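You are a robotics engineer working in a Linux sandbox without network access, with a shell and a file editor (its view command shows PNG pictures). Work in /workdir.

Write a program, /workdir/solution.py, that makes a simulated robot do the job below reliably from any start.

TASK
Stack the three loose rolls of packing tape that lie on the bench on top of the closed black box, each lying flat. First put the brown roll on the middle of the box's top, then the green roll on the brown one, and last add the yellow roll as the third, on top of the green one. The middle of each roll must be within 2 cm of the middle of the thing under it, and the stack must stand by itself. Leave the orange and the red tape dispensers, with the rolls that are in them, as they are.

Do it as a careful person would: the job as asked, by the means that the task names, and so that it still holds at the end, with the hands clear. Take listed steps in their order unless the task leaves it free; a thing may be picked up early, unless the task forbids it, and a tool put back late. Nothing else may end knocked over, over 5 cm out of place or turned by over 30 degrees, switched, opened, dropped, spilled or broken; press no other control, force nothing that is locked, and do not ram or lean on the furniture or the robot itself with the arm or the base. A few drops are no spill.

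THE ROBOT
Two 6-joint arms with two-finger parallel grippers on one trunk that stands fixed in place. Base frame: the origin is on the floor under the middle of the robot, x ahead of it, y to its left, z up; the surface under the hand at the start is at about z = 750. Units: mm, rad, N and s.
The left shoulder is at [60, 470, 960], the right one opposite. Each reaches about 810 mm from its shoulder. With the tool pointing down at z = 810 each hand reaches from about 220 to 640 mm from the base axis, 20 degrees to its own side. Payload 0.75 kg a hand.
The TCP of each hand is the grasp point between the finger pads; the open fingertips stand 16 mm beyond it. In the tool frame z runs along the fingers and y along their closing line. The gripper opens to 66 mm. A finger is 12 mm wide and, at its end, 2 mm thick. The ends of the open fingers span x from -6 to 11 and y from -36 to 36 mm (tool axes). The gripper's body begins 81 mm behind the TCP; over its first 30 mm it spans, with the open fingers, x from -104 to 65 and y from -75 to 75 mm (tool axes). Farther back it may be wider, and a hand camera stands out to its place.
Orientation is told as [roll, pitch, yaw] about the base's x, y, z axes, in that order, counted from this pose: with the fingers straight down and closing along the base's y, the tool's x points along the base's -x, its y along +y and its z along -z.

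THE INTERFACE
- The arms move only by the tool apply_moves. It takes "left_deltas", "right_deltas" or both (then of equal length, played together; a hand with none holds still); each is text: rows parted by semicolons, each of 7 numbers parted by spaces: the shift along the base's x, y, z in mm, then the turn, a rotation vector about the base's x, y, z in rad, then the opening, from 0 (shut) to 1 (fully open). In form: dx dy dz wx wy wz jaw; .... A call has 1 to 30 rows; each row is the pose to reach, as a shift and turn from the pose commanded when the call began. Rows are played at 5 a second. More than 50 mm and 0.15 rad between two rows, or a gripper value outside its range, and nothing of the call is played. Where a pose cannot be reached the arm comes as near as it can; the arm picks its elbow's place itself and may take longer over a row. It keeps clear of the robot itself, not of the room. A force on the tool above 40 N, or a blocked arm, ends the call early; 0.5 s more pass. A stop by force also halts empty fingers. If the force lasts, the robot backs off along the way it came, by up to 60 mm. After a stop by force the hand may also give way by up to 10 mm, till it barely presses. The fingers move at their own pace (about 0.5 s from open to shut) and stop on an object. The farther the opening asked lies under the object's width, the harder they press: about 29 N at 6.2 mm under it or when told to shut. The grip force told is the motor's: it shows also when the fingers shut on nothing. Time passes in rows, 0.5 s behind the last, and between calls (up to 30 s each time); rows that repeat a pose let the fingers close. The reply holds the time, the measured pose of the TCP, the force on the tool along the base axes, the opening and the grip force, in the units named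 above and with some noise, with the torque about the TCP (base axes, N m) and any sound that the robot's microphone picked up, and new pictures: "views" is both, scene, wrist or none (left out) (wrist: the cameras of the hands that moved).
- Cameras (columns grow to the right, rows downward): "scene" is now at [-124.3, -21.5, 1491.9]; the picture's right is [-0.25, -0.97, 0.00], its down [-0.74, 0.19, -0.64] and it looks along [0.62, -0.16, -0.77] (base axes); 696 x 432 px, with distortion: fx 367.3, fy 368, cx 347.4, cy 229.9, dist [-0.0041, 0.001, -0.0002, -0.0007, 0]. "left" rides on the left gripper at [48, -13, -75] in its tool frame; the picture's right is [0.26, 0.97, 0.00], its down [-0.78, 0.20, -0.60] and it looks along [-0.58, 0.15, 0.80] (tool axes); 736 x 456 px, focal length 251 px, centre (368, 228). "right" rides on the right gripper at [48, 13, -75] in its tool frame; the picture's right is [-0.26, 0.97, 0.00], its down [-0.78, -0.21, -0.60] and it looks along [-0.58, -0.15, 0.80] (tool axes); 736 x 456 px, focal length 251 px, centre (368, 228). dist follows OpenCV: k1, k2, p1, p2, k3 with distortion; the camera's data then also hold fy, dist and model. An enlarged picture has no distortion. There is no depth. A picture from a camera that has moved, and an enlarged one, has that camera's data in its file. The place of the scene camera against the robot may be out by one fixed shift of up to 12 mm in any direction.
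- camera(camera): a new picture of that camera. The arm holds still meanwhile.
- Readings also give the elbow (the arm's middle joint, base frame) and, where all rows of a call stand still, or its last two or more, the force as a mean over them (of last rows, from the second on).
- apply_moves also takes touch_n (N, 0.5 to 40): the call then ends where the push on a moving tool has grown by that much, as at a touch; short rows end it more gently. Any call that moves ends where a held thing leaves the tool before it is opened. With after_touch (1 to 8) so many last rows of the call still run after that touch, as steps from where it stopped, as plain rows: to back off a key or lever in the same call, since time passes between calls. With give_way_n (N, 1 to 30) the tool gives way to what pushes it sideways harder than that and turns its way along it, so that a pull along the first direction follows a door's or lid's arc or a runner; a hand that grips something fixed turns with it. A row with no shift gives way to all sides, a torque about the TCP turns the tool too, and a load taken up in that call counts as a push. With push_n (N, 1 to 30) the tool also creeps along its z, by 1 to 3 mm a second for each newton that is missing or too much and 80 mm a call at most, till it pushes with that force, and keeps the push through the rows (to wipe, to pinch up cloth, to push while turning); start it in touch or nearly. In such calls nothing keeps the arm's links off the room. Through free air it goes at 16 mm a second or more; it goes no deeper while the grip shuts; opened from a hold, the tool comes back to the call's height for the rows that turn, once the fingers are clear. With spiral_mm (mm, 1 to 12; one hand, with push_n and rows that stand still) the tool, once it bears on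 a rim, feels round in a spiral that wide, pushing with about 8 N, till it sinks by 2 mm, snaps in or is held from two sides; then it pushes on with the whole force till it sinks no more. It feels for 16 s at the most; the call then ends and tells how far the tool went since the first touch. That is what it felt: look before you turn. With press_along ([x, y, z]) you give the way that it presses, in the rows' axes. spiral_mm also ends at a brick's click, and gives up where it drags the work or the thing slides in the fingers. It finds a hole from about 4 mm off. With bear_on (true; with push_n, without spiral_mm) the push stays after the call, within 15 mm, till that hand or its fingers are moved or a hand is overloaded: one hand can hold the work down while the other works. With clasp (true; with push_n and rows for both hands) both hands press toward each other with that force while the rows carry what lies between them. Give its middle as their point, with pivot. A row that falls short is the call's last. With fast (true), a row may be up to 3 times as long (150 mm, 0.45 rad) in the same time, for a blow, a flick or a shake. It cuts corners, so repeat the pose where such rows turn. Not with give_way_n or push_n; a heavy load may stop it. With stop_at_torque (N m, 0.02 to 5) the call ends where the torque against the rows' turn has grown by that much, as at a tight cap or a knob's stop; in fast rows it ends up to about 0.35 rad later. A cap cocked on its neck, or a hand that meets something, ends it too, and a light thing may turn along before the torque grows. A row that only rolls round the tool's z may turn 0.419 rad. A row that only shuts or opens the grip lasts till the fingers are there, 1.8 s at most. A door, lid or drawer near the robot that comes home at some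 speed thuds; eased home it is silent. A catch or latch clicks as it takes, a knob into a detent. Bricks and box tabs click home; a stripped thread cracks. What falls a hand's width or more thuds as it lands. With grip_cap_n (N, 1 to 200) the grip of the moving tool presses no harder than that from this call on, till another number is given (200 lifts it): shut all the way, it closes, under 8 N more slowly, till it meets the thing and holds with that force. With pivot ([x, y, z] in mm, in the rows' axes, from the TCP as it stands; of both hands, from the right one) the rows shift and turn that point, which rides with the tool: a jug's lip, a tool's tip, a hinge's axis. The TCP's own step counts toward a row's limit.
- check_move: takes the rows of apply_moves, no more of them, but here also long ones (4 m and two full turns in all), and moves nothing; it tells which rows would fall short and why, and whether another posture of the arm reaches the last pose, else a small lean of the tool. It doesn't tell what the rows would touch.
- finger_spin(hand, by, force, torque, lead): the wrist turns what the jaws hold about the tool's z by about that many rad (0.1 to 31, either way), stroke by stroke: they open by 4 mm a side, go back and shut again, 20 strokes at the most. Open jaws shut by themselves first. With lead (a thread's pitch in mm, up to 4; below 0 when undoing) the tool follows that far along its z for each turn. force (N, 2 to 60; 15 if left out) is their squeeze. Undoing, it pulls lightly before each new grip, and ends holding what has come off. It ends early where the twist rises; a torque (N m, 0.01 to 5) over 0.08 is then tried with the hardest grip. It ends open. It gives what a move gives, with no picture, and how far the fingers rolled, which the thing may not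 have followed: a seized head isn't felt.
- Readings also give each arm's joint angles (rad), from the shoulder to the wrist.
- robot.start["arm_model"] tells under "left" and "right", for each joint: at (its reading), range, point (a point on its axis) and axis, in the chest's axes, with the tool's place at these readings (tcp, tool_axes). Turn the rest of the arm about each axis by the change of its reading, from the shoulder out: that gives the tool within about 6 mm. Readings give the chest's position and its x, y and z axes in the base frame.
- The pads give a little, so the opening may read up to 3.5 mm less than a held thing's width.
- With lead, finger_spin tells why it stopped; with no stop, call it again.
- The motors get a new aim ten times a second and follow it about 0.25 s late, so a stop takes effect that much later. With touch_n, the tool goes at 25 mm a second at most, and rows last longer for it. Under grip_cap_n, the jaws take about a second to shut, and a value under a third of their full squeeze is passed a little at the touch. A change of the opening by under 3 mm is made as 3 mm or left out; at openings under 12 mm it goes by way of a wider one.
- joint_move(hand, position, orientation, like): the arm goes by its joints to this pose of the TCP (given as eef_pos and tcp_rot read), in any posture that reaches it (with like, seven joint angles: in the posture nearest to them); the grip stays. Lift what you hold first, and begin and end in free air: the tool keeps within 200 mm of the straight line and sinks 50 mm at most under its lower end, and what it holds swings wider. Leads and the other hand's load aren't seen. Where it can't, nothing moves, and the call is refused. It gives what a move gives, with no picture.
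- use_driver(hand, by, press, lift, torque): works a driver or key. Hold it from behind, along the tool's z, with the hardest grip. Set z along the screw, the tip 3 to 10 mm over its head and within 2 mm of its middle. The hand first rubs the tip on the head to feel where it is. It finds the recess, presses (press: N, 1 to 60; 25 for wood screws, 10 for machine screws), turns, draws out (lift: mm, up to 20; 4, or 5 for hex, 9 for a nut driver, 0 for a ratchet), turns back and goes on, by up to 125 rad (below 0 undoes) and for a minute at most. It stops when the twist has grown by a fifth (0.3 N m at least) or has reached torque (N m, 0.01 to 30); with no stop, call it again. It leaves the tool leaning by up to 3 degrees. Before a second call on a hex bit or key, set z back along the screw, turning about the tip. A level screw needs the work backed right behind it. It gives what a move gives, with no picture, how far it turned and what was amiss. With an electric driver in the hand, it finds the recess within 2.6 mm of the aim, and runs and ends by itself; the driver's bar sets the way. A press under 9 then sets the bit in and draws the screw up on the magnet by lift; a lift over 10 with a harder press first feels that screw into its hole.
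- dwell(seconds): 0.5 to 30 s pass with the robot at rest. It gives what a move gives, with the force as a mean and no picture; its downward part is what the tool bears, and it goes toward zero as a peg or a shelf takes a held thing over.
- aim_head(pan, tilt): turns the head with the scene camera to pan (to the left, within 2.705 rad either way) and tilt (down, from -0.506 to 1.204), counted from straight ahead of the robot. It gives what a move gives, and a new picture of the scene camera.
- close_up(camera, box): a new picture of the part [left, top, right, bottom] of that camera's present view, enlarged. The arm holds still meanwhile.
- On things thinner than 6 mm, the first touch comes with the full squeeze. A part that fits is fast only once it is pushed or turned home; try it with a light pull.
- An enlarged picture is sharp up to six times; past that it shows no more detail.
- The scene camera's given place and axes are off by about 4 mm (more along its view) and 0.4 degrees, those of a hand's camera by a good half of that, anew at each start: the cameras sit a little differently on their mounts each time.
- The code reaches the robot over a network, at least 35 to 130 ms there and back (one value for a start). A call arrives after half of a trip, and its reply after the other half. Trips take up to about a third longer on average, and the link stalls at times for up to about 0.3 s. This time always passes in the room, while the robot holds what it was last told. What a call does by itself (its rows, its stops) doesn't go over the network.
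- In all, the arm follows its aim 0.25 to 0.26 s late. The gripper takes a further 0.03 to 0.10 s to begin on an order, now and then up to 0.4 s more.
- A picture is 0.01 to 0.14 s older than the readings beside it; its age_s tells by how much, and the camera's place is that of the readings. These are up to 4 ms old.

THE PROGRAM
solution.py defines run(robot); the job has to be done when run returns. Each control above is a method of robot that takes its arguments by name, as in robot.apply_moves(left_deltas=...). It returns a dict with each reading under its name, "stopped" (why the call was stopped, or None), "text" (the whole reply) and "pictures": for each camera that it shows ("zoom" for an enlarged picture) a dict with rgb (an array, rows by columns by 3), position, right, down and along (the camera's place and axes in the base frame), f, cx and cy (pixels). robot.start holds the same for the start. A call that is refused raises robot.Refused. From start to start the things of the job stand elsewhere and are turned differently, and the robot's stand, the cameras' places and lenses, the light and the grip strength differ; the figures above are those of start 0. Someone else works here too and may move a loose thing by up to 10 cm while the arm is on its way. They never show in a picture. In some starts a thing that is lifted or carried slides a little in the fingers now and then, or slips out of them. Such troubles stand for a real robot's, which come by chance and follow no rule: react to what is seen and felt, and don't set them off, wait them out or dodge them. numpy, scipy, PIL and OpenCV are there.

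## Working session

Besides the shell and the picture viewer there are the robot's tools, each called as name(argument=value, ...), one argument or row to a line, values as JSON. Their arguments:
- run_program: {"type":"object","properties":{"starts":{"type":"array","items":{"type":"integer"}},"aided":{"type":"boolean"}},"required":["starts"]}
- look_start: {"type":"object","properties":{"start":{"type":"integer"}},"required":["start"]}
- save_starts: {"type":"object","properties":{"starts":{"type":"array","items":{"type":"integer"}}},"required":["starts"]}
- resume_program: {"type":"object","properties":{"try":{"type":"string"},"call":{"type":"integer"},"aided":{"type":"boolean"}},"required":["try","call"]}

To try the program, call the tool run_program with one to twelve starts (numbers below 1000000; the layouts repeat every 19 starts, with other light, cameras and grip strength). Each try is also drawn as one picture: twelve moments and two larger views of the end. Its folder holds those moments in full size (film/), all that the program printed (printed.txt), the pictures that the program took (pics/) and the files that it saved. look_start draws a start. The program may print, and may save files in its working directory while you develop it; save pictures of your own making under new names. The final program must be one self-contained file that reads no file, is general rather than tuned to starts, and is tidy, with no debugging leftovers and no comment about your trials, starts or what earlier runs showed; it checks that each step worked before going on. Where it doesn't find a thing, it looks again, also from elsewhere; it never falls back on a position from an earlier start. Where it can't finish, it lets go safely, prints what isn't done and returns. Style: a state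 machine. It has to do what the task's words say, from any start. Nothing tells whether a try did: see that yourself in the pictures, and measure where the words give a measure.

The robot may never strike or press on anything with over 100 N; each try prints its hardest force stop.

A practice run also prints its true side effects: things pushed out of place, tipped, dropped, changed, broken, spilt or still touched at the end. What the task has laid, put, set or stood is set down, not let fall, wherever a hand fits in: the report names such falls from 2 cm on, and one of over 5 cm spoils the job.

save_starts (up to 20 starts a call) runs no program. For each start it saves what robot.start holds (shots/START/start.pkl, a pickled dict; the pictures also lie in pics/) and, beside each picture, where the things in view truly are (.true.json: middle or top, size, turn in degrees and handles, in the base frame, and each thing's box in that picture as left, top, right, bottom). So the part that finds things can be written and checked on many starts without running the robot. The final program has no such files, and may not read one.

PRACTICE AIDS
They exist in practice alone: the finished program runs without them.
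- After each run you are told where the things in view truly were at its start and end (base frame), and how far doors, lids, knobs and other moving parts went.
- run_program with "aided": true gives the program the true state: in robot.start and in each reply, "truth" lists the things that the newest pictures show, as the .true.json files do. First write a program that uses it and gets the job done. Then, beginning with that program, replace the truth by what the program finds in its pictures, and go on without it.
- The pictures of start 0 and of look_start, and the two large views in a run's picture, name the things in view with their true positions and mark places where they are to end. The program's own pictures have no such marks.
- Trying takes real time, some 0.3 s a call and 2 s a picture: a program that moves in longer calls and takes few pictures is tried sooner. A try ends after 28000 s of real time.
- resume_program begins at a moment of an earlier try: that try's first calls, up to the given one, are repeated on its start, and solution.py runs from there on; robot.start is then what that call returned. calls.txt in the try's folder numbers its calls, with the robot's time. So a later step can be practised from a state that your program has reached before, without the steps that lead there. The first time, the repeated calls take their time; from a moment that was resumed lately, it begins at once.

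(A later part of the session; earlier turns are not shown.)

```bash
cd /workdir && wc -l src/*.py && cat build.sh && cat src/head.py src/vision.py
```

```text
  105 src/aided.py
   41 src/dev.py
  172 src/hand.py
   86 src/head.py
  310 src/job.py
  337 src/vision.py
  226 src/world.py
 1277 total
#!/bin/bash
cd /workdir; cat src/head.py src/vision.py src/hand.py src/world.py src/job.py > core.py
if [ "$1" = final ]; then cp core.py solution.py; else cat core.py src/dev.py $1 > solution.py; fi
python3 -m py_compile solution.py
"""Stack the brown, the green and the yellow roll of tape on the black box.

A roll is wider than the jaws, so it is taken by its wall: one finger in the hole, one outside.
Things are found by fitting their known shapes to the edges and colours of the pictures. The
scene camera surveys the bench and guides a roll onto the stack; the hand's camera guides the
grip and watches the roll in the fingers. Lengths are in mm, angles in rad.
"""

from dataclasses import dataclass

import cv2
import numpy as np
from scipy.spatial.transform import Rotation

UP = np.array([0.0, 0.0, 1.0])

# The things of the job.
ORDER = ("brown", "green", "yellow")
ROLL_RADIUS = {"brown": 51.3, "green": 53.3, "yellow": 51.2}
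ROLL_HEIGHT, HOLE_RADIUS, CORE_RADIUS = 48.0, 38.2, 41.1
BOX_WIDTH, BOX_HEIGHT = 128.5, 99.5         # between the middles of its rounded edges
BENCH_Z = 750.0
BENCH_X, BENCH_Y = (200.0, 820.0), (-700.0, 650.0)

# Ranges of hue (degrees) and saturation after white balance; "hub" is a dispenser's plastic.
PAINTS = {"brown": (12, 34, 0.27, 1.0), "green": (100, 165, 0.15, 1.0),
          "yellow": (47, 72, 0.40, 1.0), "hub": (-20, 40, 0.65, 1.0)}

# The robot.
SHOULDER = {"left": np.array([60.0, 470.0, 960.0]), "right": np.array([60.0, -470.0, 960.0])}
PARKED = {"left": np.array([300.0, 400.0, 1060.0, 0, 0, 0]), "right": np.array([300.0, -460.0, 1060.0, 0, 0, 0])}
UPPER_ARM, FOREARM, HAND_LENGTH = 306.0, 300.0, 200.0
EASY_REACH, FULL_REACH = 535.0, 590.0       # from the shoulder to the wrist
PLATE_X, PLATE_Z = 185.0, 835.0             # the front edge of the plate that the arms stand on
FINGERS_DOWN = np.diag([-1.0, 1.0, -1.0])
FULL_OPENING = 66.0
SINK_LAG, RISE_LAG = 7.0, 12.0              # how far joint friction keeps the hand behind its command

# How the job is done.
GRIP_OPENING, RELEASE_OPENING = 44.0, 38.0
GRIP_DEPTH = 20.0                           # of the TCP under the roll's face
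LOOK_BACK, READY_BACK = 105.0, 52.0         # stops on the way to a grip
HOVER_GAP = 18.0
CLUTTER_HEIGHT = 80.0
AIM_TOLERANCE, STACK_TOLERANCE = 6.0, 13.0
MOST_ROUNDS = 18


def unit(v):
    return v / np.linalg.norm(v, axis=-1, keepdims=True)


def dot(a, b):
    return (a * b).sum(-1)


def heading(angle):
    return np.stack([np.cos(angle), np.sin(angle), 0 * angle], -1)


def apart(a, b):
    """The level distance between points or poses."""
    return np.linalg.norm(a[..., :2] - b[..., :2], axis=-1)


def turn_between(a, b):
    """The shortest turn that takes the unit vector a to b, as a rotation vector."""
    axis = np.cross(a, b)
    sine = np.linalg.norm(axis, axis=-1, keepdims=True)
    return axis / np.maximum(sine, 1e-9) * np.arctan2(sine, dot(a, b)[..., None])


def shifted(pose, shift):
    return np.r_[pose[:3] + shift, pose[3:]]


def grid(x_range, y_range, step, z):
    x, y = np.meshgrid(np.arange(*x_range, step), np.arange(*y_range, step))
    return np.stack([x, y, np.full(x.shape, float(z))], -1)


def combine(places, turns):
    """Every place with every turn, as poses."""
    return np.hstack([np.repeat(places, len(turns), 0), np.tile(turns, (len(places), 1))])


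# ---------------------------------------------------------------- pictures

class View:
    """One picture with its camera: projection, colours and edges."""

    def __init__(self, picture, white=None):
        self.rgb = np.asarray(picture["rgb"], np.float32)
        self.height, self.width = self.rgb.shape[:2]
        self.position = np.array(picture["position"], float)
        self.axes = np.array([picture[k] for k in ("right", "down", "along")], float)
        self.focal = np.array([picture["f"], picture.get("fy", picture["f"])], float)
        self.centre = np.array([picture["cx"], picture["cy"]], float)
        self.dist = picture.get("dist")
        self.white = self.bench_colour() if white is None else white
        balanced = cv2.GaussianBlur(self.rgb, (0, 0), 1.0) / self.white.astype(np.float32)
        hue, self.saturation, self.value = np.moveaxis(cv2.cvtColor(balanced, cv2.COLOR_RGB2HSV), 2, 0)
        self.hue = (hue + 60) % 360 - 60
        self.light = self.white.mean() * float(np.percentile(self.value, 80))
        self.hidden = np.zeros((self.height, self.width), np.float32)
        self._fields, self._paints = {}, {}

    def bench_colour(self):
        """The colour cast of the light and the camera, from the pale surface in view."""
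        colours = self.colours(grid(BENCH_X, BENCH_Y, 12, BENCH_Z))
        high, low = colours.max(1), colours.min(1)
        pale = colours[(high < 245) & (low > 60) & (low > 0.7 * high)]
        return np.median(pale / pale.mean(1, keepdims=True), 0) if len(pale) > 50 else np.ones(3)

    def project(self, points):
        local = (points - self.position) @ self.axes.T
        xy = local[..., :2] / np.maximum(local[..., 2:], 5)
        if self.dist is not None:
            k1, k2, p1, p2, k3 = self.dist
            x, y = xy[..., 0], xy[..., 1]
            r2 = np.minimum(x * x + y * y, 4)
            gain = 1 + r2 * (k1 + r2 * (k2 + r2 * k3))
            xy = np.stack([x * gain + 2 * p1 * x * y + p2 * (r2 + 2 * x * x),
                           y * gain + p1 * (r2 + 2 * y * y) + 2 * p2 * x * y], -1)
        return xy * self.focal + self.centre - 0.5

    def scale(self, point):
        """Pixels to a millimetre at a point."""
        return self.focal[0] / max((point - self.position) @ self.axes[2], 20)

    def contains(self, pixels):
        return np.all((pixels >= 2) & (pixels < [self.width - 3, self.height - 3]), -1)

    def shows(self, pixels):
        return self.contains(pixels) & (self.sample(self.hidden, pixels)[..., 0] < 0.5)

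    @staticmethod
    def sample(image, pixels):
        flat = pixels.reshape(-1, 2).astype(np.float32)
        padded = np.resize(flat, (len(flat) // 1024 + 1, 1024, 2))
        values = cv2.remap(image, padded, None, cv2.INTER_LINEAR, borderMode=cv2.BORDER_REPLICATE)
        return values.reshape(len(padded) * 1024, -1)[:len(flat)].reshape(*pixels.shape[:-1], -1)

    def colours(self, points):
        pixels = self.project(points)
        return self.sample(self.rgb, pixels)[self.contains(pixels)]

    def paint(self, name):
        """1 where the picture has this colour, else 0."""
        if name not in self._paints:
            if name == "black":
                mask = (self.value < 0.27 * self.light) & (self.saturation * self.value < 11)
            else:
                hue_from, hue_to, least, most = PAINTS[name]
                mask = ((self.hue > hue_from) & (self.hue < hue_to) & (self.saturation > least)
                        & (self.saturation <= most) & (self.saturation * self.value > 7))
            self._paints[name] = mask.astype(np.float32)
        return self._paints[name]

    def share(self, name, points, weights=1.0):
        """The share of the points in view that have this colour."""
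        pixels = self.project(points)
        weights = weights * self.shows(pixels)
        return (self.sample(self.paint(name), pixels)[..., 0] * weights).sum(-1) / (weights.sum(-1) + 1)

    def edge_field(self, blur):
        """The direction of the edges as (cos 2a, sin 2a), of a length near 1 on a clear edge."""
        blur = float(np.clip(2 ** (round(2 * np.log2(blur)) / 2), 0.7, 16))
        if blur not in self._fields:
            red, green, blue = np.moveaxis(np.log(self.rgb + 24), 2, 0)
            channels = np.dstack([(red + green + blue) / 3, red - green, (red + green) / 2 - blue])
            smooth = cv2.GaussianBlur(channels, (0, 0), max(0.7, blur / 2))
            gx, gy = cv2.Sobel(smooth, cv2.CV_32F, 1, 0) / 8, cv2.Sobel(smooth, cv2.CV_32F, 0, 1) / 8
            xx, yy, xy = dot(gx, gx), dot(gy, gy), dot(gx, gy)
            faint = (0.05 / max(1.0, blur / 2)) ** 2
            field = np.dstack([xx - yy, 2 * xy]) / (xx + yy + faint)[..., None]
            self._fields[blur] = cv2.GaussianBlur(field, (0, 0), blur / 2)
        return self._fields[blur]

    def outline(self, points):
        """A mask of what a convex body with these corners covers."""
        mask = np.zeros_like(self.hidden)
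        return cv2.fillConvexPoly(mask, cv2.convexHull(self.project(points).astype(np.int32)), 1.0)

    def hide_body(self, points):
        self.hidden = np.maximum(self.hidden, self.outline(points))

    def hide_balls(self, centres, radii):
        for centre, radius in zip(centres, radii):
            cv2.circle(self.hidden, [int(v) for v in self.project(centre)], int(radius * self.scale(centre)), 1.0, -1)

    def hide_fingers(self):
        self.hidden = cv2.erode(self.paint("black"), np.ones((7, 7), np.uint8))


# ---------------------------------------------------------------- shapes

class Roll:
    """A roll of tape. Its pose is its middle and its axis; if covered, only its tread shows."""

    def __init__(self, colour, covered=False):
        self.colour, self.radius, self.covered = colour, ROLL_RADIUS[colour], covered

    @staticmethod
    def frame(poses, eye):
        """For each pose two radial directions, the first toward the eye, and the axis toward the eye."""
        to_eye = eye - poses[:, :3]
        axis = unit(poses[:, 3:])
        axis = axis * np.where(dot(axis, to_eye) < 0, -1, 1)[:, None]
        near = unit(to_eye - axis * dot(axis, to_eye)[:, None] + 1e-6)
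        return np.stack([near, np.cross(axis, near), axis], 1), dot(to_eye, near)[:, None], dot(to_eye, axis)[:, None]

    def rings(self, poses, eye, rings, count):
        """Points on rings, each given by its radius and its height over the middle."""
        around = heading((np.arange(count) + 0.5) * 2 * np.pi / count)
        local = np.vstack([radius * around + height * UP for radius, height in rings])
        return poses[:, None, :3] + local @ self.frame(poses, eye)[0]

    def facing(self, poses, eye, count):
        """Round the roll: where the face, the tread and the hole's far rim can be seen."""
        _, eye_out, eye_up = self.frame(poses, eye)
        turn = (np.arange(count) + 0.5) * 2 * np.pi / count
        face = (eye_up > ROLL_HEIGHT / 2 + 0 * turn) & (not self.covered)
        tread = eye_out * np.cos(turn) > self.radius
        part = ROLL_HEIGHT / (eye_up + ROLL_HEIGHT / 2)
        at_face = np.hypot(HOLE_RADIUS * np.cos(turn) * (1 - part) + eye_out * part,
                           HOLE_RADIUS * np.sin(turn) * (1 - part))
        return 1.0 * face, 1.0 * tread, 1.0 * (face & (at_face < HOLE_RADIUS - 2))

    def edges(self, poses, eye, count):
        """Points on the edges, the edges' directions there, and how much each point counts."""
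        half = ROLL_HEIGHT / 2
        basis, eye_out, _ = self.frame(poses, eye)
        face, tread, through = self.facing(poses, eye, count)
        circles = self.rings(poses, eye, [(HOLE_RADIUS, half), (CORE_RADIUS, half), (self.radius, half),
                                          (self.radius, -half), (HOLE_RADIUS, -half)], count)
        axis = basis[:, None, 2]
        heights = np.linspace(-0.8, 0.8, max(3, count // 8))[None, :, None] * half
        graze = np.arccos(np.minimum(self.radius / eye_out, 1))
        flanks = np.hstack([poses[:, None, :3] + self.radius * heading(sign * graze) @ basis + heights * axis
                            for sign in (-1, 1)])
        along = np.cross(axis, circles - poses[:, None, :3]) / self.radius
        return (np.hstack([circles, flanks]), np.hstack([along, np.broadcast_to(axis, flanks.shape)]),
                np.hstack([face, face, np.maximum(face, tread), tread, 0.5 * through,
                           np.broadcast_to(graze > 0.65, flanks.shape[:2])]))

    def painted(self, poses, eye):
        """Points on the tape, and how much each counts."""
        face, tread, _ = self.facing(poses, eye, 16)
        rings = [(46.0, ROLL_HEIGHT / 2), (self.radius, 14.0), (self.radius, -14.0)]
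        return self.rings(poses, eye, rings, 16), np.hstack([face, tread, tread])

    def corners(self, pose, margin=0.0):
        rings = [(self.radius + margin, sign * (ROLL_HEIGHT / 2 + margin)) for sign in (-1, 1)]
        return self.rings(pose[None], pose[:3] + [1.0, 2.0, 3.0], rings, 24)[0]

    def distance(self, pose, points):
        offset = points - pose[:3]
        height = offset @ pose[3:]
        outward = np.sqrt(np.maximum(dot(offset, offset) - height ** 2, 0))
        return solid_distance(outward - self.radius, np.abs(height) - ROLL_HEIGHT / 2)

    def looks_right(self, view, pose):
        """Whether it has its own colour, and no dispenser's hub in its hole."""
        points, weights = self.painted(pose[None], view.position)
        shares = {colour: view.share(colour, points, weights)[0] for colour in ORDER}
        hub = view.share("hub", self.rings(pose[None], view.position, [(33.0, ROLL_HEIGHT / 2)], 32))[0]
        return shares[self.colour] >= max(0.15, *shares.values()) and (self.covered or hub < 0.35)


class Box:
    """The upright box. Its pose is the middle of its top and its turn."""

    colour = "black"

    @staticmethod
    def walls(poses, eye):
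        normals = [heading(poses[:, 3] + k * np.pi / 2)[:, None] for k in range(4)]
        return normals, [dot(eye - poses[:, None, :3], normal) > BOX_WIDTH / 2 for normal in normals]

    def edges(self, poses, eye, count):
        along = np.linspace(-0.85, 0.85, max(3, count // 4))[None, :, None]
        top, drop = poses[:, None, :3], BOX_HEIGHT * UP
        normals, facing = self.walls(poses, eye)
        parts = []
        for k in range(4):
            out, across = normals[k], normals[(k + 1) % 4]
            rim = top + BOX_WIDTH / 2 * (out + along * across)
            post = top + BOX_WIDTH / 2 * (out + across) - drop * (1 + along) / 2
            parts += [(rim, across, np.where(facing[k], 0.4, 1.0)), (rim - drop, across, 0.7 * facing[k]),
                      (post, UP, 0.7 * (facing[k] != facing[(k + 1) % 4]))]
        return (np.hstack([p for p, _, _ in parts]),
                np.hstack([np.broadcast_to(d, p.shape) for p, d, _ in parts]),
                np.hstack([np.broadcast_to(w, p.shape[:2]) for p, _, w in parts]))

    def painted(self, poses, eye):
        a, b = (g.reshape(1, -1, 1) for g in np.meshgrid([-0.8, 0, 0.8], [-0.8, 0, 0.8]))
        top = poses[:, None, :3]
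        normals, facing = self.walls(poses, eye)
        points = [top + BOX_WIDTH / 2 * (n + a * np.cross(UP, n)) - BOX_HEIGHT * UP * (1 + b) / 2 for n in normals]
        points.append(top + BOX_WIDTH / 2 * (a * normals[0] + b * normals[1]))
        return np.hstack(points), np.repeat(np.hstack(facing + [np.ones((len(poses), 1))]), 9, 1)

    @staticmethod
    def corners(pose, margin=0.0):
        top = pose[:3] + (BOX_WIDTH / 2 + margin) * np.sqrt(2) * heading(pose[3] + np.pi * np.arange(0.25, 2, 0.5))
        return np.vstack([top + margin * UP, top - (BOX_HEIGHT + margin) * UP])

    @staticmethod
    def distance(pose, points):
        offset = points - pose[:3]
        sides = [np.abs(offset @ heading(pose[3] + k * np.pi / 2)) - BOX_WIDTH / 2 for k in (0, 1)]
        return solid_distance(*sides, offset[..., 2])

    def looks_right(self, view, pose):
        return view.share("black", *self.painted(pose[None], view.position))[0] > 0.4


def solid_distance(*beyond):
    """The distance from a solid, given how far a point lies beyond each of its square-set faces."""
    beyond = np.array(beyond)
    return np.linalg.norm(np.maximum(beyond, 0), axis=0) + np.minimum(beyond.max(0), 0)


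# ---------------------------------------------------------------- fitting shapes to pictures

def edge_pixels(view, shape, poses, count):
    """Where a shape's edges fall in a picture: pixels, unit normals and weights."""
    points, directions, weights = shape.edges(poses, view.position, count)
    pixels = view.project(points)
    run = unit(view.project(points + directions) - pixels + 1e-9)
    return pixels, np.stack([-run[..., 1], run[..., 0]], -1), weights * view.shows(pixels)


def edge_score(view, shape, poses, blur, count):
    """How well the edges of each pose agree with the picture, from about 0 to 1."""
    pixels, normals, weights = edge_pixels(view, shape, poses, count)
    field = view.sample(view.edge_field(blur), pixels)
    nx, ny = normals[..., 0], normals[..., 1]
    agreement = field[..., 0] * (nx * nx - ny * ny) + field[..., 1] * 2 * nx * ny
    return dot(agreement, weights) / (weights.sum(1) + 0.2 * count)


def in_batches(function, poses):
    return np.concatenate([function(poses[start:start + 1000]) for start in range(0, len(poses), 1000)])


def paint_score(view, shape, poses):
    return in_batches(lambda some: view.share(shape.colour, *shape.painted(some, view.position)), poses)


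def merit(view, shape, poses, blur, count):
    edges = in_batches(lambda some: edge_score(view, shape, some, blur, count), poses)
    return edges + 0.25 * paint_score(view, shape, poses)


def snap(view, shape, pose, guess, spread):
    """Draw a nearly right pose onto the edges, held lightly toward the guess."""
    pose = pose.copy()
    scale = view.scale(pose[:3])
    smooth = cv2.GaussianBlur(view.rgb, (0, 0), max(0.7, 0.25 * scale))
    nudges = np.where(np.arange(len(pose)) < 3, 0.2, 0.004)
    for width in np.array([2.0, 1.5, 1.5, 1.0, 1.0]) * max(scale, 1.2):
        pixels, normals, weights = edge_pixels(view, shape, np.vstack([pose, pose + np.diag(nudges)]), 72)
        offsets = np.linspace(-width, width, 21)
        across = normals[0][:, None]
        probe = pixels[0][:, None] + offsets[:, None] * across
        contrast = np.linalg.norm(view.sample(smooth, probe + 0.6 * across)
                                  - view.sample(smooth, probe - 0.6 * across), axis=2)
        miss, strength = offsets[contrast.argmax(1)], contrast.max(1)
        trust = weights[0] * (strength > 4) * strength / (strength + 8) * (1 - (miss / width) ** 2)
        trust /= max(scale, 1.0) ** 2
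        slopes = dot(pixels[1:] - pixels[0], normals[0]).T / nudges
        normal = slopes.T @ (slopes * trust[:, None]) + np.diag(spread ** -2.0)
        pose += np.linalg.solve(normal, slopes.T @ (trust * miss) + (guess - pose) / spread ** 2)
    return pose


def fit(view, shape, guess, spread, tries=2000):
    """The pose near the guess that suits the picture best, and the score of its edges."""
    random = np.random.default_rng(0)
    spread = np.array(spread, float)
    scale = view.scale(guess[:3])
    stride = np.minimum(spread, np.where(np.arange(len(guess)) < 3, 5.0, 0.08))

    def ranked(poses, blur, count):
        stray = (((poses - guess) / spread) ** 2).sum(1)
        return poses[np.argsort(0.004 * stray - merit(view, shape, poses, blur * scale, count))]

    poses = ranked(np.vstack([guess, guess + spread * random.normal(size=(tries, len(guess)))]), 4.0, 20)
    for blur, shrink in ((2.8, 0.8), (2.0, 0.6), (2.0, 0.4), (1.4, 0.3), (1.0, 0.2)):
        best = poses[:20]
        poses = ranked(np.vstack([best, *(best + shrink * stride * random.normal(size=(15, *best.shape)))]), blur, 28)
    pose = ranked(np.array([snap(view, shape, pose, guess, spread) for pose in poses[[0, 3, 9]]]), 0.7, 72)[0]
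    if isinstance(shape, Roll):
        pose[3:] = unit(pose[3:])
    return pose, edge_score(view, shape, pose[None], 0.7 * scale, 72)[0]


def measure(view, shape, guess, spread, least=0.4, tries=2000):
    """The shape's pose near the guess, or None if the picture doesn't show it there."""
    pose, score = fit(view, shape, guess, spread, tries)
    return pose if score >= least and shape.looks_right(view, pose) else None


def candidates(view, shape, places, turns, most):
    """The likeliest poses of a shape among all these places and turns, well apart."""
    places = places.reshape(-1, 3)
    scale = view.scale(places.mean(0))
    nearby = cv2.blur(view.paint(shape.colour), (int(110 * scale) + 1,) * 2)
    pixels = view.project(places)
    poses = combine(places[view.contains(pixels) & (view.sample(nearby, pixels)[:, 0] > 0.08)], turns)
    if len(poses):
        poses = poses[paint_score(view, shape, poses) > 0.3]
    if len(poses):
        poses = poses[np.argsort(-merit(view, shape, poses, 4.0 * scale, 20))]
    found = []
    while len(poses) and len(found) < most:
        found.append(poses[0])
        poses = poses[apart(poses, poses[0]) > 35]
    return found
```

```bash
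cd /workdir && cat src/hand.py src/world.py
```

```text
# ---------------------------------------------------------------- the hand and the arm
# A hand pose is the TCP, the tool's lean from straight down (a level rotation vector) and its yaw.
# A grip is the pose of a roll in the tool's frame.

def tool_axes(poses):
    lean = np.concatenate([poses[..., 3:5], 0 * poses[..., 5:]], -1)
    return (Rotation.from_rotvec(lean) * Rotation.from_rotvec(poses[..., 5:] * UP)).as_matrix() @ FINGERS_DOWN


def hand_pose(hand, position, axes):
    """The pose with these axes, its yaw counted so that the wrist never has to pass its stop."""
    lean = turn_between(-UP, axes[..., 2])
    level = Rotation.from_rotvec(-lean).as_matrix() @ axes @ FINGERS_DOWN
    outward = position - HAND_LENGTH * axes[..., 2] - SHOULDER[hand]
    bearing = np.arctan2(outward[..., 1], outward[..., 0])
    yaw = bearing + (np.arctan2(level[..., 1, 0], level[..., 0, 0]) - bearing + np.pi) % (2 * np.pi) - np.pi
    return np.concatenate([position, lean[..., :2], yaw[..., None]], -1)


def wall_grip(colour, side, lean):
    """The grip on a roll's wall, with the roll to one side and the fingers leaning along the wall."""
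    axis = np.array([-np.sin(lean), 0, -np.cos(lean)])
    wall = np.array([-2.5, side * (HOLE_RADIUS + ROLL_RADIUS[colour]) / 2, 0])
    return np.r_[-wall - axis * (ROLL_HEIGHT / 2 - GRIP_DEPTH * np.cos(lean)), axis]


def grip_on(pose, roll):
    axes = tool_axes(pose)
    return np.r_[(roll[:3] - pose[:3]) @ axes, roll[3:] @ axes]


def roll_in(pose, grip):
    axes = tool_axes(pose)
    return np.r_[pose[:3] + axes @ grip[:3], axes @ grip[3:]]


def pose_for(hand, grip, roll, like, spin=0.0):
    """The hand pose nearest to `like` that has this grip on the roll, then spun about the roll's axis."""
    axes = tool_axes(like)
    turn = Rotation.from_rotvec(np.multiply.outer(spin, roll[3:])) * Rotation.from_rotvec(
        turn_between(axes @ grip[3:], roll[3:]))
    axes = turn.as_matrix() @ axes
    return hand_pose(hand, roll[:3] - axes @ grip[:3], axes)


def backed_off(poses, distance):
    return np.concatenate([poses[..., :3] - distance * tool_axes(poses)[..., 2], poses[..., 3:]], -1)


def raised(poses, height):
    return poses + [0, 0, height, 0, 0, 0]


def limbs(hand, poses):
    """The wrist's place, its distance from the shoulder, and the directions of forearm and elbow axis."""
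    wrist = poses[..., :3] - HAND_LENGTH * tool_axes(poses)[..., 2]
    outward = wrist - SHOULDER[hand]
    reach = np.linalg.norm(outward, axis=-1)
    bend = np.arccos(np.minimum((reach ** 2 + FOREARM ** 2 - UPPER_ARM ** 2) / (2 * reach * FOREARM), 1))
    slope = (np.arcsin(outward[..., 2] / reach) - bend)[..., None]
    level = unit(outward * [1, 1, 0])
    return wrist, reach, level * np.cos(slope) + UP * np.sin(slope), np.cross(UP, level)


def excess(value, limit, scale):
    return (np.maximum(value - limit, 0) / scale) ** 2


def strain(hand, poses):
    """A cost that grows as the arm nears its full reach, a joint's stop or a straight wrist."""
    axes = tool_axes(poses)
    fingers = axes[..., 2]
    wrist, reach, forearm, elbow_axis = limbs(hand, poses)
    wrist_axis = unit(np.cross(forearm, fingers) + 1e-9)
    pitch = np.arccos(np.clip(dot(forearm, fingers), -1, 1))
    twist = np.arccos(np.clip(dot(wrist_axis, elbow_axis), -1, 1))
    spin = np.arccos(np.clip(dot(wrist_axis, axes[..., 1]), -1, 1))
    elbow_rise = (wrist - FOREARM * forearm - SHOULDER[hand])[..., 2]
    return (excess(reach, EASY_REACH, 22) + excess(reach, FULL_REACH - 12, 2) + excess(-reach, -240, 15)
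            + excess(-elbow_rise, -75, 5) + excess(pitch, 1.95, 0.04) + excess(-pitch, -0.5, 0.08)
            + excess(twist, 1.2, 0.2) + excess(spin, 2.4, 0.1) + 0.12 * spin ** 2)


def within_reach(hand, pose):
    """The pose, drawn level toward the shoulder as far as the arm needs."""
    outward = limbs(hand, pose)[0] - SHOULDER[hand]
    most = np.sqrt(max((FULL_REACH - 10) ** 2 - outward[2] ** 2, 0))
    return shifted(pose, -unit(outward * [1, 1, 0]) * max(np.linalg.norm(outward[:2]) - most, 0))


def hand_balls(hand, poses, opening, load=None):
    """Balls that cover the fingers, the gripper, the forearm and any load: their centres and radii."""
    eye = -13 if hand == "left" else 13
    balls = [(2, side * (opening / 2 + out), z, radius) for side in (-1, 1)
             for out, z, radius in ((2, 10, 6), (5, -5, 9), (9, -20, 13), (15, -40, 19), (15, -64, 21))]
    balls += [(0, y, -106, 27) for y in (-52, -18, 18, 52)]
    balls += [(-84, 0, -112, 33), (-45, 0, -125, 20), (56, eye, -82, 17), (36, eye, -102, 11),
              (0, 0, -145, 35), (0, 0, -195, 42)]
    if load is not None:
        shape, grip = load
        balls += [(*corner, 8) for corner in shape.corners(grip, -7)[::2]]
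    balls = np.array(balls, float)
    wrist, _, forearm, _ = limbs(hand, poses)
    centres = poses[..., None, :3] + balls[:, :3] @ np.swapaxes(tool_axes(poses), -1, -2)
    arm = wrist[..., None, :] - np.array([[60], [125], [190]]) * forearm[..., None, :]
    return np.concatenate([centres, arm], -2), np.r_[balls[:, 3], 42, 42, 42]


def steps(start, stops, stride):
    """Poses from the start through the stops, no more than a stride or a small turn apart."""
    poses = []
    for stop in stops:
        way = stop - start
        count = int(np.ceil(max(np.linalg.norm(way[:3]) / stride, np.linalg.norm(way[3:]) / 0.11, 1)))
        poses += [start + way * (k + 1) / count for k in range(count)]
        start = stop
    return np.array(poses)


class Arm:
    """One arm: its last readings, and the pose that it is commanded to."""

    def __init__(self, robot, hand):
        self.robot, self.hand = robot, hand
        self.read(robot.start)
        self.command = self.pose.copy()
        self.jaw = FULL_OPENING

    def read(self, reply):
        axes = Rotation.from_euler("xyz", reply[self.hand + "_tcp_rot"]).as_matrix() @ FINGERS_DOWN
        self.pose = hand_pose(self.hand, np.array(reply[self.hand + "_eef_pos"], float), axes)
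        self.opening = reply[self.hand + "_opening"]

    @property
    def lag(self):
        """How far the hand stands above its command."""
        return self.pose[2] - self.command[2]

    def move(self, stops, jaw=None, stride=35.0, **options):
        """Command the hand through the stops. False if it was stopped or fell short."""
        self.jaw = self.jaw if jaw is None else jaw
        poses = steps(self.command, stops, stride)
        for start in range(0, len(poses), 22):
            part = poses[start:start + 22]
            part = np.vstack([part, part[-1]])
            turns = Rotation.from_matrix(tool_axes(part) @ tool_axes(self.command).T).as_rotvec()
            rows = np.c_[part[:, :3] - self.command[:3], turns, np.full(len(part), self.jaw / FULL_OPENING)]
            text = "; ".join(" ".join(f"{value:.4f}" for value in row) for row in rows)
            reply = self.robot.apply_moves(**{self.hand + "_deltas": text}, **options)
            self.read(reply)
            if reply["stopped"] or "out of reach" in reply["text"]:
                self.command = self.pose.copy()
                return False
            self.command = part[-1]
        return True

    def correct(self, *poses, **options):
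        """Move on by as much as these poses lie from the measured one."""
        return self.move([self.command + pose - self.pose for pose in poses], **options)

    def set_jaw(self, opening):
        self.move([self.command], jaw=opening)

    def rise(self, height):
        return self.move([within_reach(self.hand, raised(self.pose, height + RISE_LAG))], stride=20.0)

    def look(self):
        view = View(self.robot.camera(camera=self.hand)["pictures"][self.hand])
        view.hide_fingers()
        return view


# ---------------------------------------------------------------- what is on the bench

FLAT = UP[None]
TILTS = (0.35, 0.7, 1.1, np.pi / 2)
CELL = 4.0


@dataclass
class Bench:
    """What one survey showed, in the scene camera's reckoning."""

    box: np.ndarray
    rolls: dict                 # colour: pose, of all rolls that were found
    stacked: int                # how many of them, in their order, lie one on another on the box
    clutter: np.ndarray = None  # for each cell of the bench, the distance to anything else

    @property
    def height(self):
        return self.box[2] - BOX_HEIGHT

    def seat(self, level):
        """The pose in which the roll of this level is to lie."""
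        if level == 0:
            return np.r_[self.box[:3] + ROLL_HEIGHT / 2 * UP, UP]
        return np.r_[self.rolls[ORDER[level - 1]][:2], self.box[2] + ROLL_HEIGHT * (level + 0.5), UP]

    def map_clutter(self, view):
        """Mark the cells over which something dark or coloured stands that is not a thing of the job."""
        known = view.outline(Box.corners(self.box, 5))
        for colour, pose in self.rolls.items():
            known = np.maximum(known, view.outline(Roll(colour).corners(pose, 5)))
        busy = (view.value < 0.3 * view.light) | ((view.saturation > 0.3) & (view.value > 40))
        busy = busy.astype(np.float32) * (1 - known)
        layers = [view.project(grid(BENCH_X, BENCH_Y, CELL, self.height + z)) for z in (10, 28, 46)]
        seen = np.array([view.sample(busy, pixels)[..., 0] > 0.5 for pixels in layers])
        unseen = np.array([view.sample(known, pixels)[..., 0] > 0.5 for pixels in layers])
        taken = (seen.any(0) & ((seen | unseen).sum(0) >= 2) & (seen | unseen)[0]).astype(np.uint8)
        taken = cv2.morphologyEx(taken, cv2.MORPH_OPEN, np.ones((3, 3), np.uint8))
        self.clutter = CELL * cv2.distanceTransform(1 - taken, cv2.DIST_L2, 5)

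    def distance(self, points, without=None):
        """How far points are from the box, the rolls and the robot's plate."""
        distance = np.minimum(Box.distance(self.box, points),
                              solid_distance(points[..., 0] - PLATE_X, points[..., 2] - PLATE_Z))
        for colour, pose in self.rolls.items():
            if colour != without:
                distance = np.minimum(distance, Roll(colour).distance(pose, points))
        return distance

    def clutter_distance(self, points):
        level = View.sample(self.clutter, (points[..., :2] - [BENCH_X[0], BENCH_Y[0]]) / CELL)[..., 0]
        return solid_distance(level, points[..., 2] - self.height - CLUTTER_HEIGHT)

    def crowding(self, balls, without=None):
        """A cost for each hand pose that grows as its balls come near to anything."""
        centres, radii = balls
        solid = (self.distance(centres, without) - radii).min(-1)
        clutter = (self.clutter_distance(centres) - radii).min(-1)
        floor = (centres[..., 2] - self.height - radii).min(-1)
        return (excess(-solid, -28, 10) + excess(-solid, -6, 2) + excess(-clutter, -28, 13) + excess(-floor, -8, 2))

    def free_spots(self, near, without):
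        """Poses for a roll on the bare bench, the roomiest and nearest first."""
        spots = grid((300, 620), (-400, 400), 20, self.height + ROLL_HEIGHT / 2).reshape(-1, 3)
        room = np.minimum(self.distance(spots, without), self.clutter_distance(spots))
        cost = excess(-room, -125, 12) + apart(spots, near) / 150
        return combine(spots[np.argsort(cost)], FLAT)


class Head:
    """The scene camera."""

    AIMS = ((-0.05, 0.88), (0.3, 0.85), (-0.4, 0.85))

    def __init__(self, robot):
        self.robot, self.view, self.aimed = robot, None, None

    def aim(self, index):
        if index != self.aimed:
            pan, tilt = self.AIMS[index]
            self.view = View(self.robot.aim_head(pan=pan, tilt=tilt)["pictures"]["scene"])
            self.aimed = index

    def close_up(self, point, half_height):
        """An enlarged picture round a point, at least so many mm to each side."""
        size = np.array([self.view.width, self.view.height])
        half = np.minimum(size / self.view.height * half_height * self.view.scale(point[:3]), size / 2)
        middle = np.clip(self.view.project(point[:3]), half, size - half)
        box = [int(value) for value in np.r_[middle - half, middle + half]]
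        return View(self.robot.close_up(camera="scene", box=box)["pictures"]["zoom"], self.view.white)

    def overview(self):
        pan = self.AIMS[self.aimed][0]
        return self.close_up(self.view.position * [1, 1, 0] + 560 * heading(np.array(pan)) + BENCH_Z * UP, 330)

    def find_box(self, overview):
        """The box's pose and a close view of it, or None."""
        places = grid((BENCH_X[0] + 40, BENCH_X[1]), BENCH_Y, 10, BENCH_Z + BOX_HEIGHT)
        for guess in candidates(overview, Box(), places, np.arange(0, np.pi / 2, np.pi / 18)[:, None], 4):
            guess, score = fit(overview, Box(), guess, [8, 8, 8, 0.1], 600)
            if score > 0.35:
                view = self.close_up(guess[:3] + 15 * UP, 140)
                pose = measure(view, Box(), guess, [5, 5, 6, 0.04], 0.42)
                if pose is not None:
                    return pose, view
        return None

    @staticmethod
    def read_stack(view, box):
        """The poses of the rolls that lie in their order on the box, from the bottom up."""
        for level in (2, 1, 0):
            shape = Roll(ORDER[level])
            places = grid((-70, 71), (-70, 71), 5, ROLL_HEIGHT * (level + 0.5)) + box[:3]
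            for guess in candidates(view, shape, places, FLAT, 1):
                top = measure(view, shape, guess, [4, 4, 3, 0.03, 0.03, 0.001], 0.45, 600)
                if top is None or abs(top[2] - guess[2]) > 10:
                    continue
                stack = [top]
                for colour in ORDER[:level][::-1]:
                    view.hide_body(Roll(colour).corners(stack[0], -3))
                    below = np.r_[stack[0][:3] - ROLL_HEIGHT * UP, UP]
                    stack.insert(0, measure(view, Roll(colour, True), below, [9, 9, 1, 0.005, 0.005, 0.001], 0.2))
                    if stack[0] is None:
                        break
                else:
                    view.hide_body(shape.corners(stack[0], 2))
                    return stack
                view.hidden[:] = 0
        return []

    def find_roll(self, overview, colour, box):
        """The pose of a loose roll, with its axis upward or toward the camera, or None."""
        shape = Roll(colour)
        floor = box[2] - BOX_HEIGHT
        searches = [(grid(BENCH_X, BENCH_Y, 6, floor + ROLL_HEIGHT / 2), FLAT, [4, 4, 4, 0.03, 0.03, 0.001])]
        axes = [np.sin(tilt) * heading(np.arange(0, 2 * np.pi, np.pi / 9)) + np.cos(tilt) * UP for tilt in TILTS]
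        for tilt, turns in zip(TILTS, axes):
            height = floor + shape.radius * np.sin(tilt) + ROLL_HEIGHT / 2 * np.cos(tilt)
            searches.append((grid(BENCH_X, BENCH_Y, 10, height), turns, [8, 8, 8, 0.15, 0.15, 0.15]))
        for level in range(3):
            places = grid((-80, 81), (-80, 81), 8, ROLL_HEIGHT * (level + 0.6)) + box[:3]
            searches.append((places, np.vstack([FLAT, axes[0]]), [8, 8, 8, 0.15, 0.15, 0.05]))
        for group in (searches[:1], searches[1:]):
            fits = [(*fit(overview, shape, guess, spread, 500), spread) for places, turns, spread in group
                    for guess in candidates(overview, shape, places, turns, 4 if len(group) == 1 else 2)]
            fits = [f for f in fits if f[1] > 0.35 and shape.looks_right(overview, f[0])]
            for guess, _, spread in sorted(fits, key=lambda f: -f[1])[:3]:
                pose = measure(self.close_up(guess, 85), shape, guess, spread, 0.45, 800)
                if pose is not None:
                    return np.r_[pose[:3], pose[3:] * (-1 if pose[5] < 0 else 1)]
        return None


# ---------------------------------------------------------------- planning

SPINS = np.radians(np.arange(0, 360, 10))
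LEANS = np.radians([0, 12, -12, 22, -22, 33, -33, 45, -45])


@dataclass
class Plan:
    colour: str
    hand: str
    grip: np.ndarray        # the roll in the tool's frame
    pick: np.ndarray        # the hand pose for taking it
    seat: np.ndarray        # the roll's pose at its goal, as the scene camera reckons
    level: int              # the goal's level on the box, or None on the bench
    cost: float


def pick_costs(bench, hand, colour, poses):
    costs = strain(hand, poses) + 0.5 * strain(hand, raised(poses, 80)) + excess(np.hypot(*poses.T[3:5]), 0.85, 0.05)
    for back in (0, READY_BACK, LOOK_BACK):
        costs += bench.crowding(hand_balls(hand, backed_off(poses, back), GRIP_OPENING), colour) * (0.3 if back else 1)
    return costs


def place_costs(bench, hand, colour, poses, seat, eye):
    """As for a pick, and the less of the roll the scene camera would see, the higher."""
    centres, radii = hand_balls(hand, poses, RELEASE_OPENING)
    points, _, weights = Roll(colour).edges(seat[None], eye, 16)
    points = points[weights > 0.6]
    offsets = centres[:, :, None] - points
    ahead = dot(offsets, unit(eye - points))
    blocked = ((ahead > 0) & (dot(offsets, offsets) - ahead ** 2 < radii[:, None] ** 2)).any(1).mean(1)
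    return (strain(hand, raised(poses, 55)) + bench.crowding((centres, radii), colour) + excess(blocked, 0.3, 0.2))


def plan_transfer(bench, colour, seat, level, eye, failed):
    """The easiest hand and grip that can take the roll and also lay it in its seat."""
    roll = bench.rolls[colour]
    faces = [roll] if roll[5] > 0.5 else [roll, roll * [1, 1, 1, -1, -1, -1]]
    best = None
    for hand in SHOULDER:
        for side in (1, -1):
            for lean in LEANS:
                grip = wall_grip(colour, side, lean)
                picks = np.vstack([pose_for(hand, grip, face, PARKED[hand], SPINS) for face in faces])
                costs = pick_costs(bench, hand, colour, picks)
                for pose in failed:
                    costs += 3 * (np.linalg.norm((picks - pose) / [25, 25, 25, 0.3, 0.3, 0.6], axis=1) < 1)
                places = pose_for(hand, grip, seat, PARKED[hand], SPINS)
                cost = costs.min() + place_costs(bench, hand, colour, places, seat, eye).min() + (lean / 0.35) ** 2
                if best is None or cost < best.cost:
                    best = Plan(colour, hand, grip, picks[costs.argmin()], seat, level, cost)
    return best


def route(bench, arm, goal, load=None, lift=0.0):
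    """Stops that lead over everything to the goal and reach it from above."""
    hand = arm.hand
    start = within_reach(hand, raised(arm.pose, lift))
    best, widest = None, -np.inf
    for height in np.arange(min(start[2], goal[2]), 1130, 20):
        first = within_reach(hand, raised(start, max(height - start[2], 0)))
        second = within_reach(hand, raised(goal, max(height - goal[2], 20)))
        centres, radii = hand_balls(hand, steps(first, [first, second], 15), max(arm.jaw, arm.opening), load)
        room = np.minimum(bench.distance(centres, load and load[0].colour), bench.clutter_distance(centres) + 10)
        room = (np.minimum(room, centres[..., 2] - bench.height) - radii).min()
        if room > widest:
            best, widest = [start, first, second], room
        if room > 28:
            break
    return [raised(stop, RISE_LAG) for stop in best] + [raised(goal, -SINK_LAG)]
```

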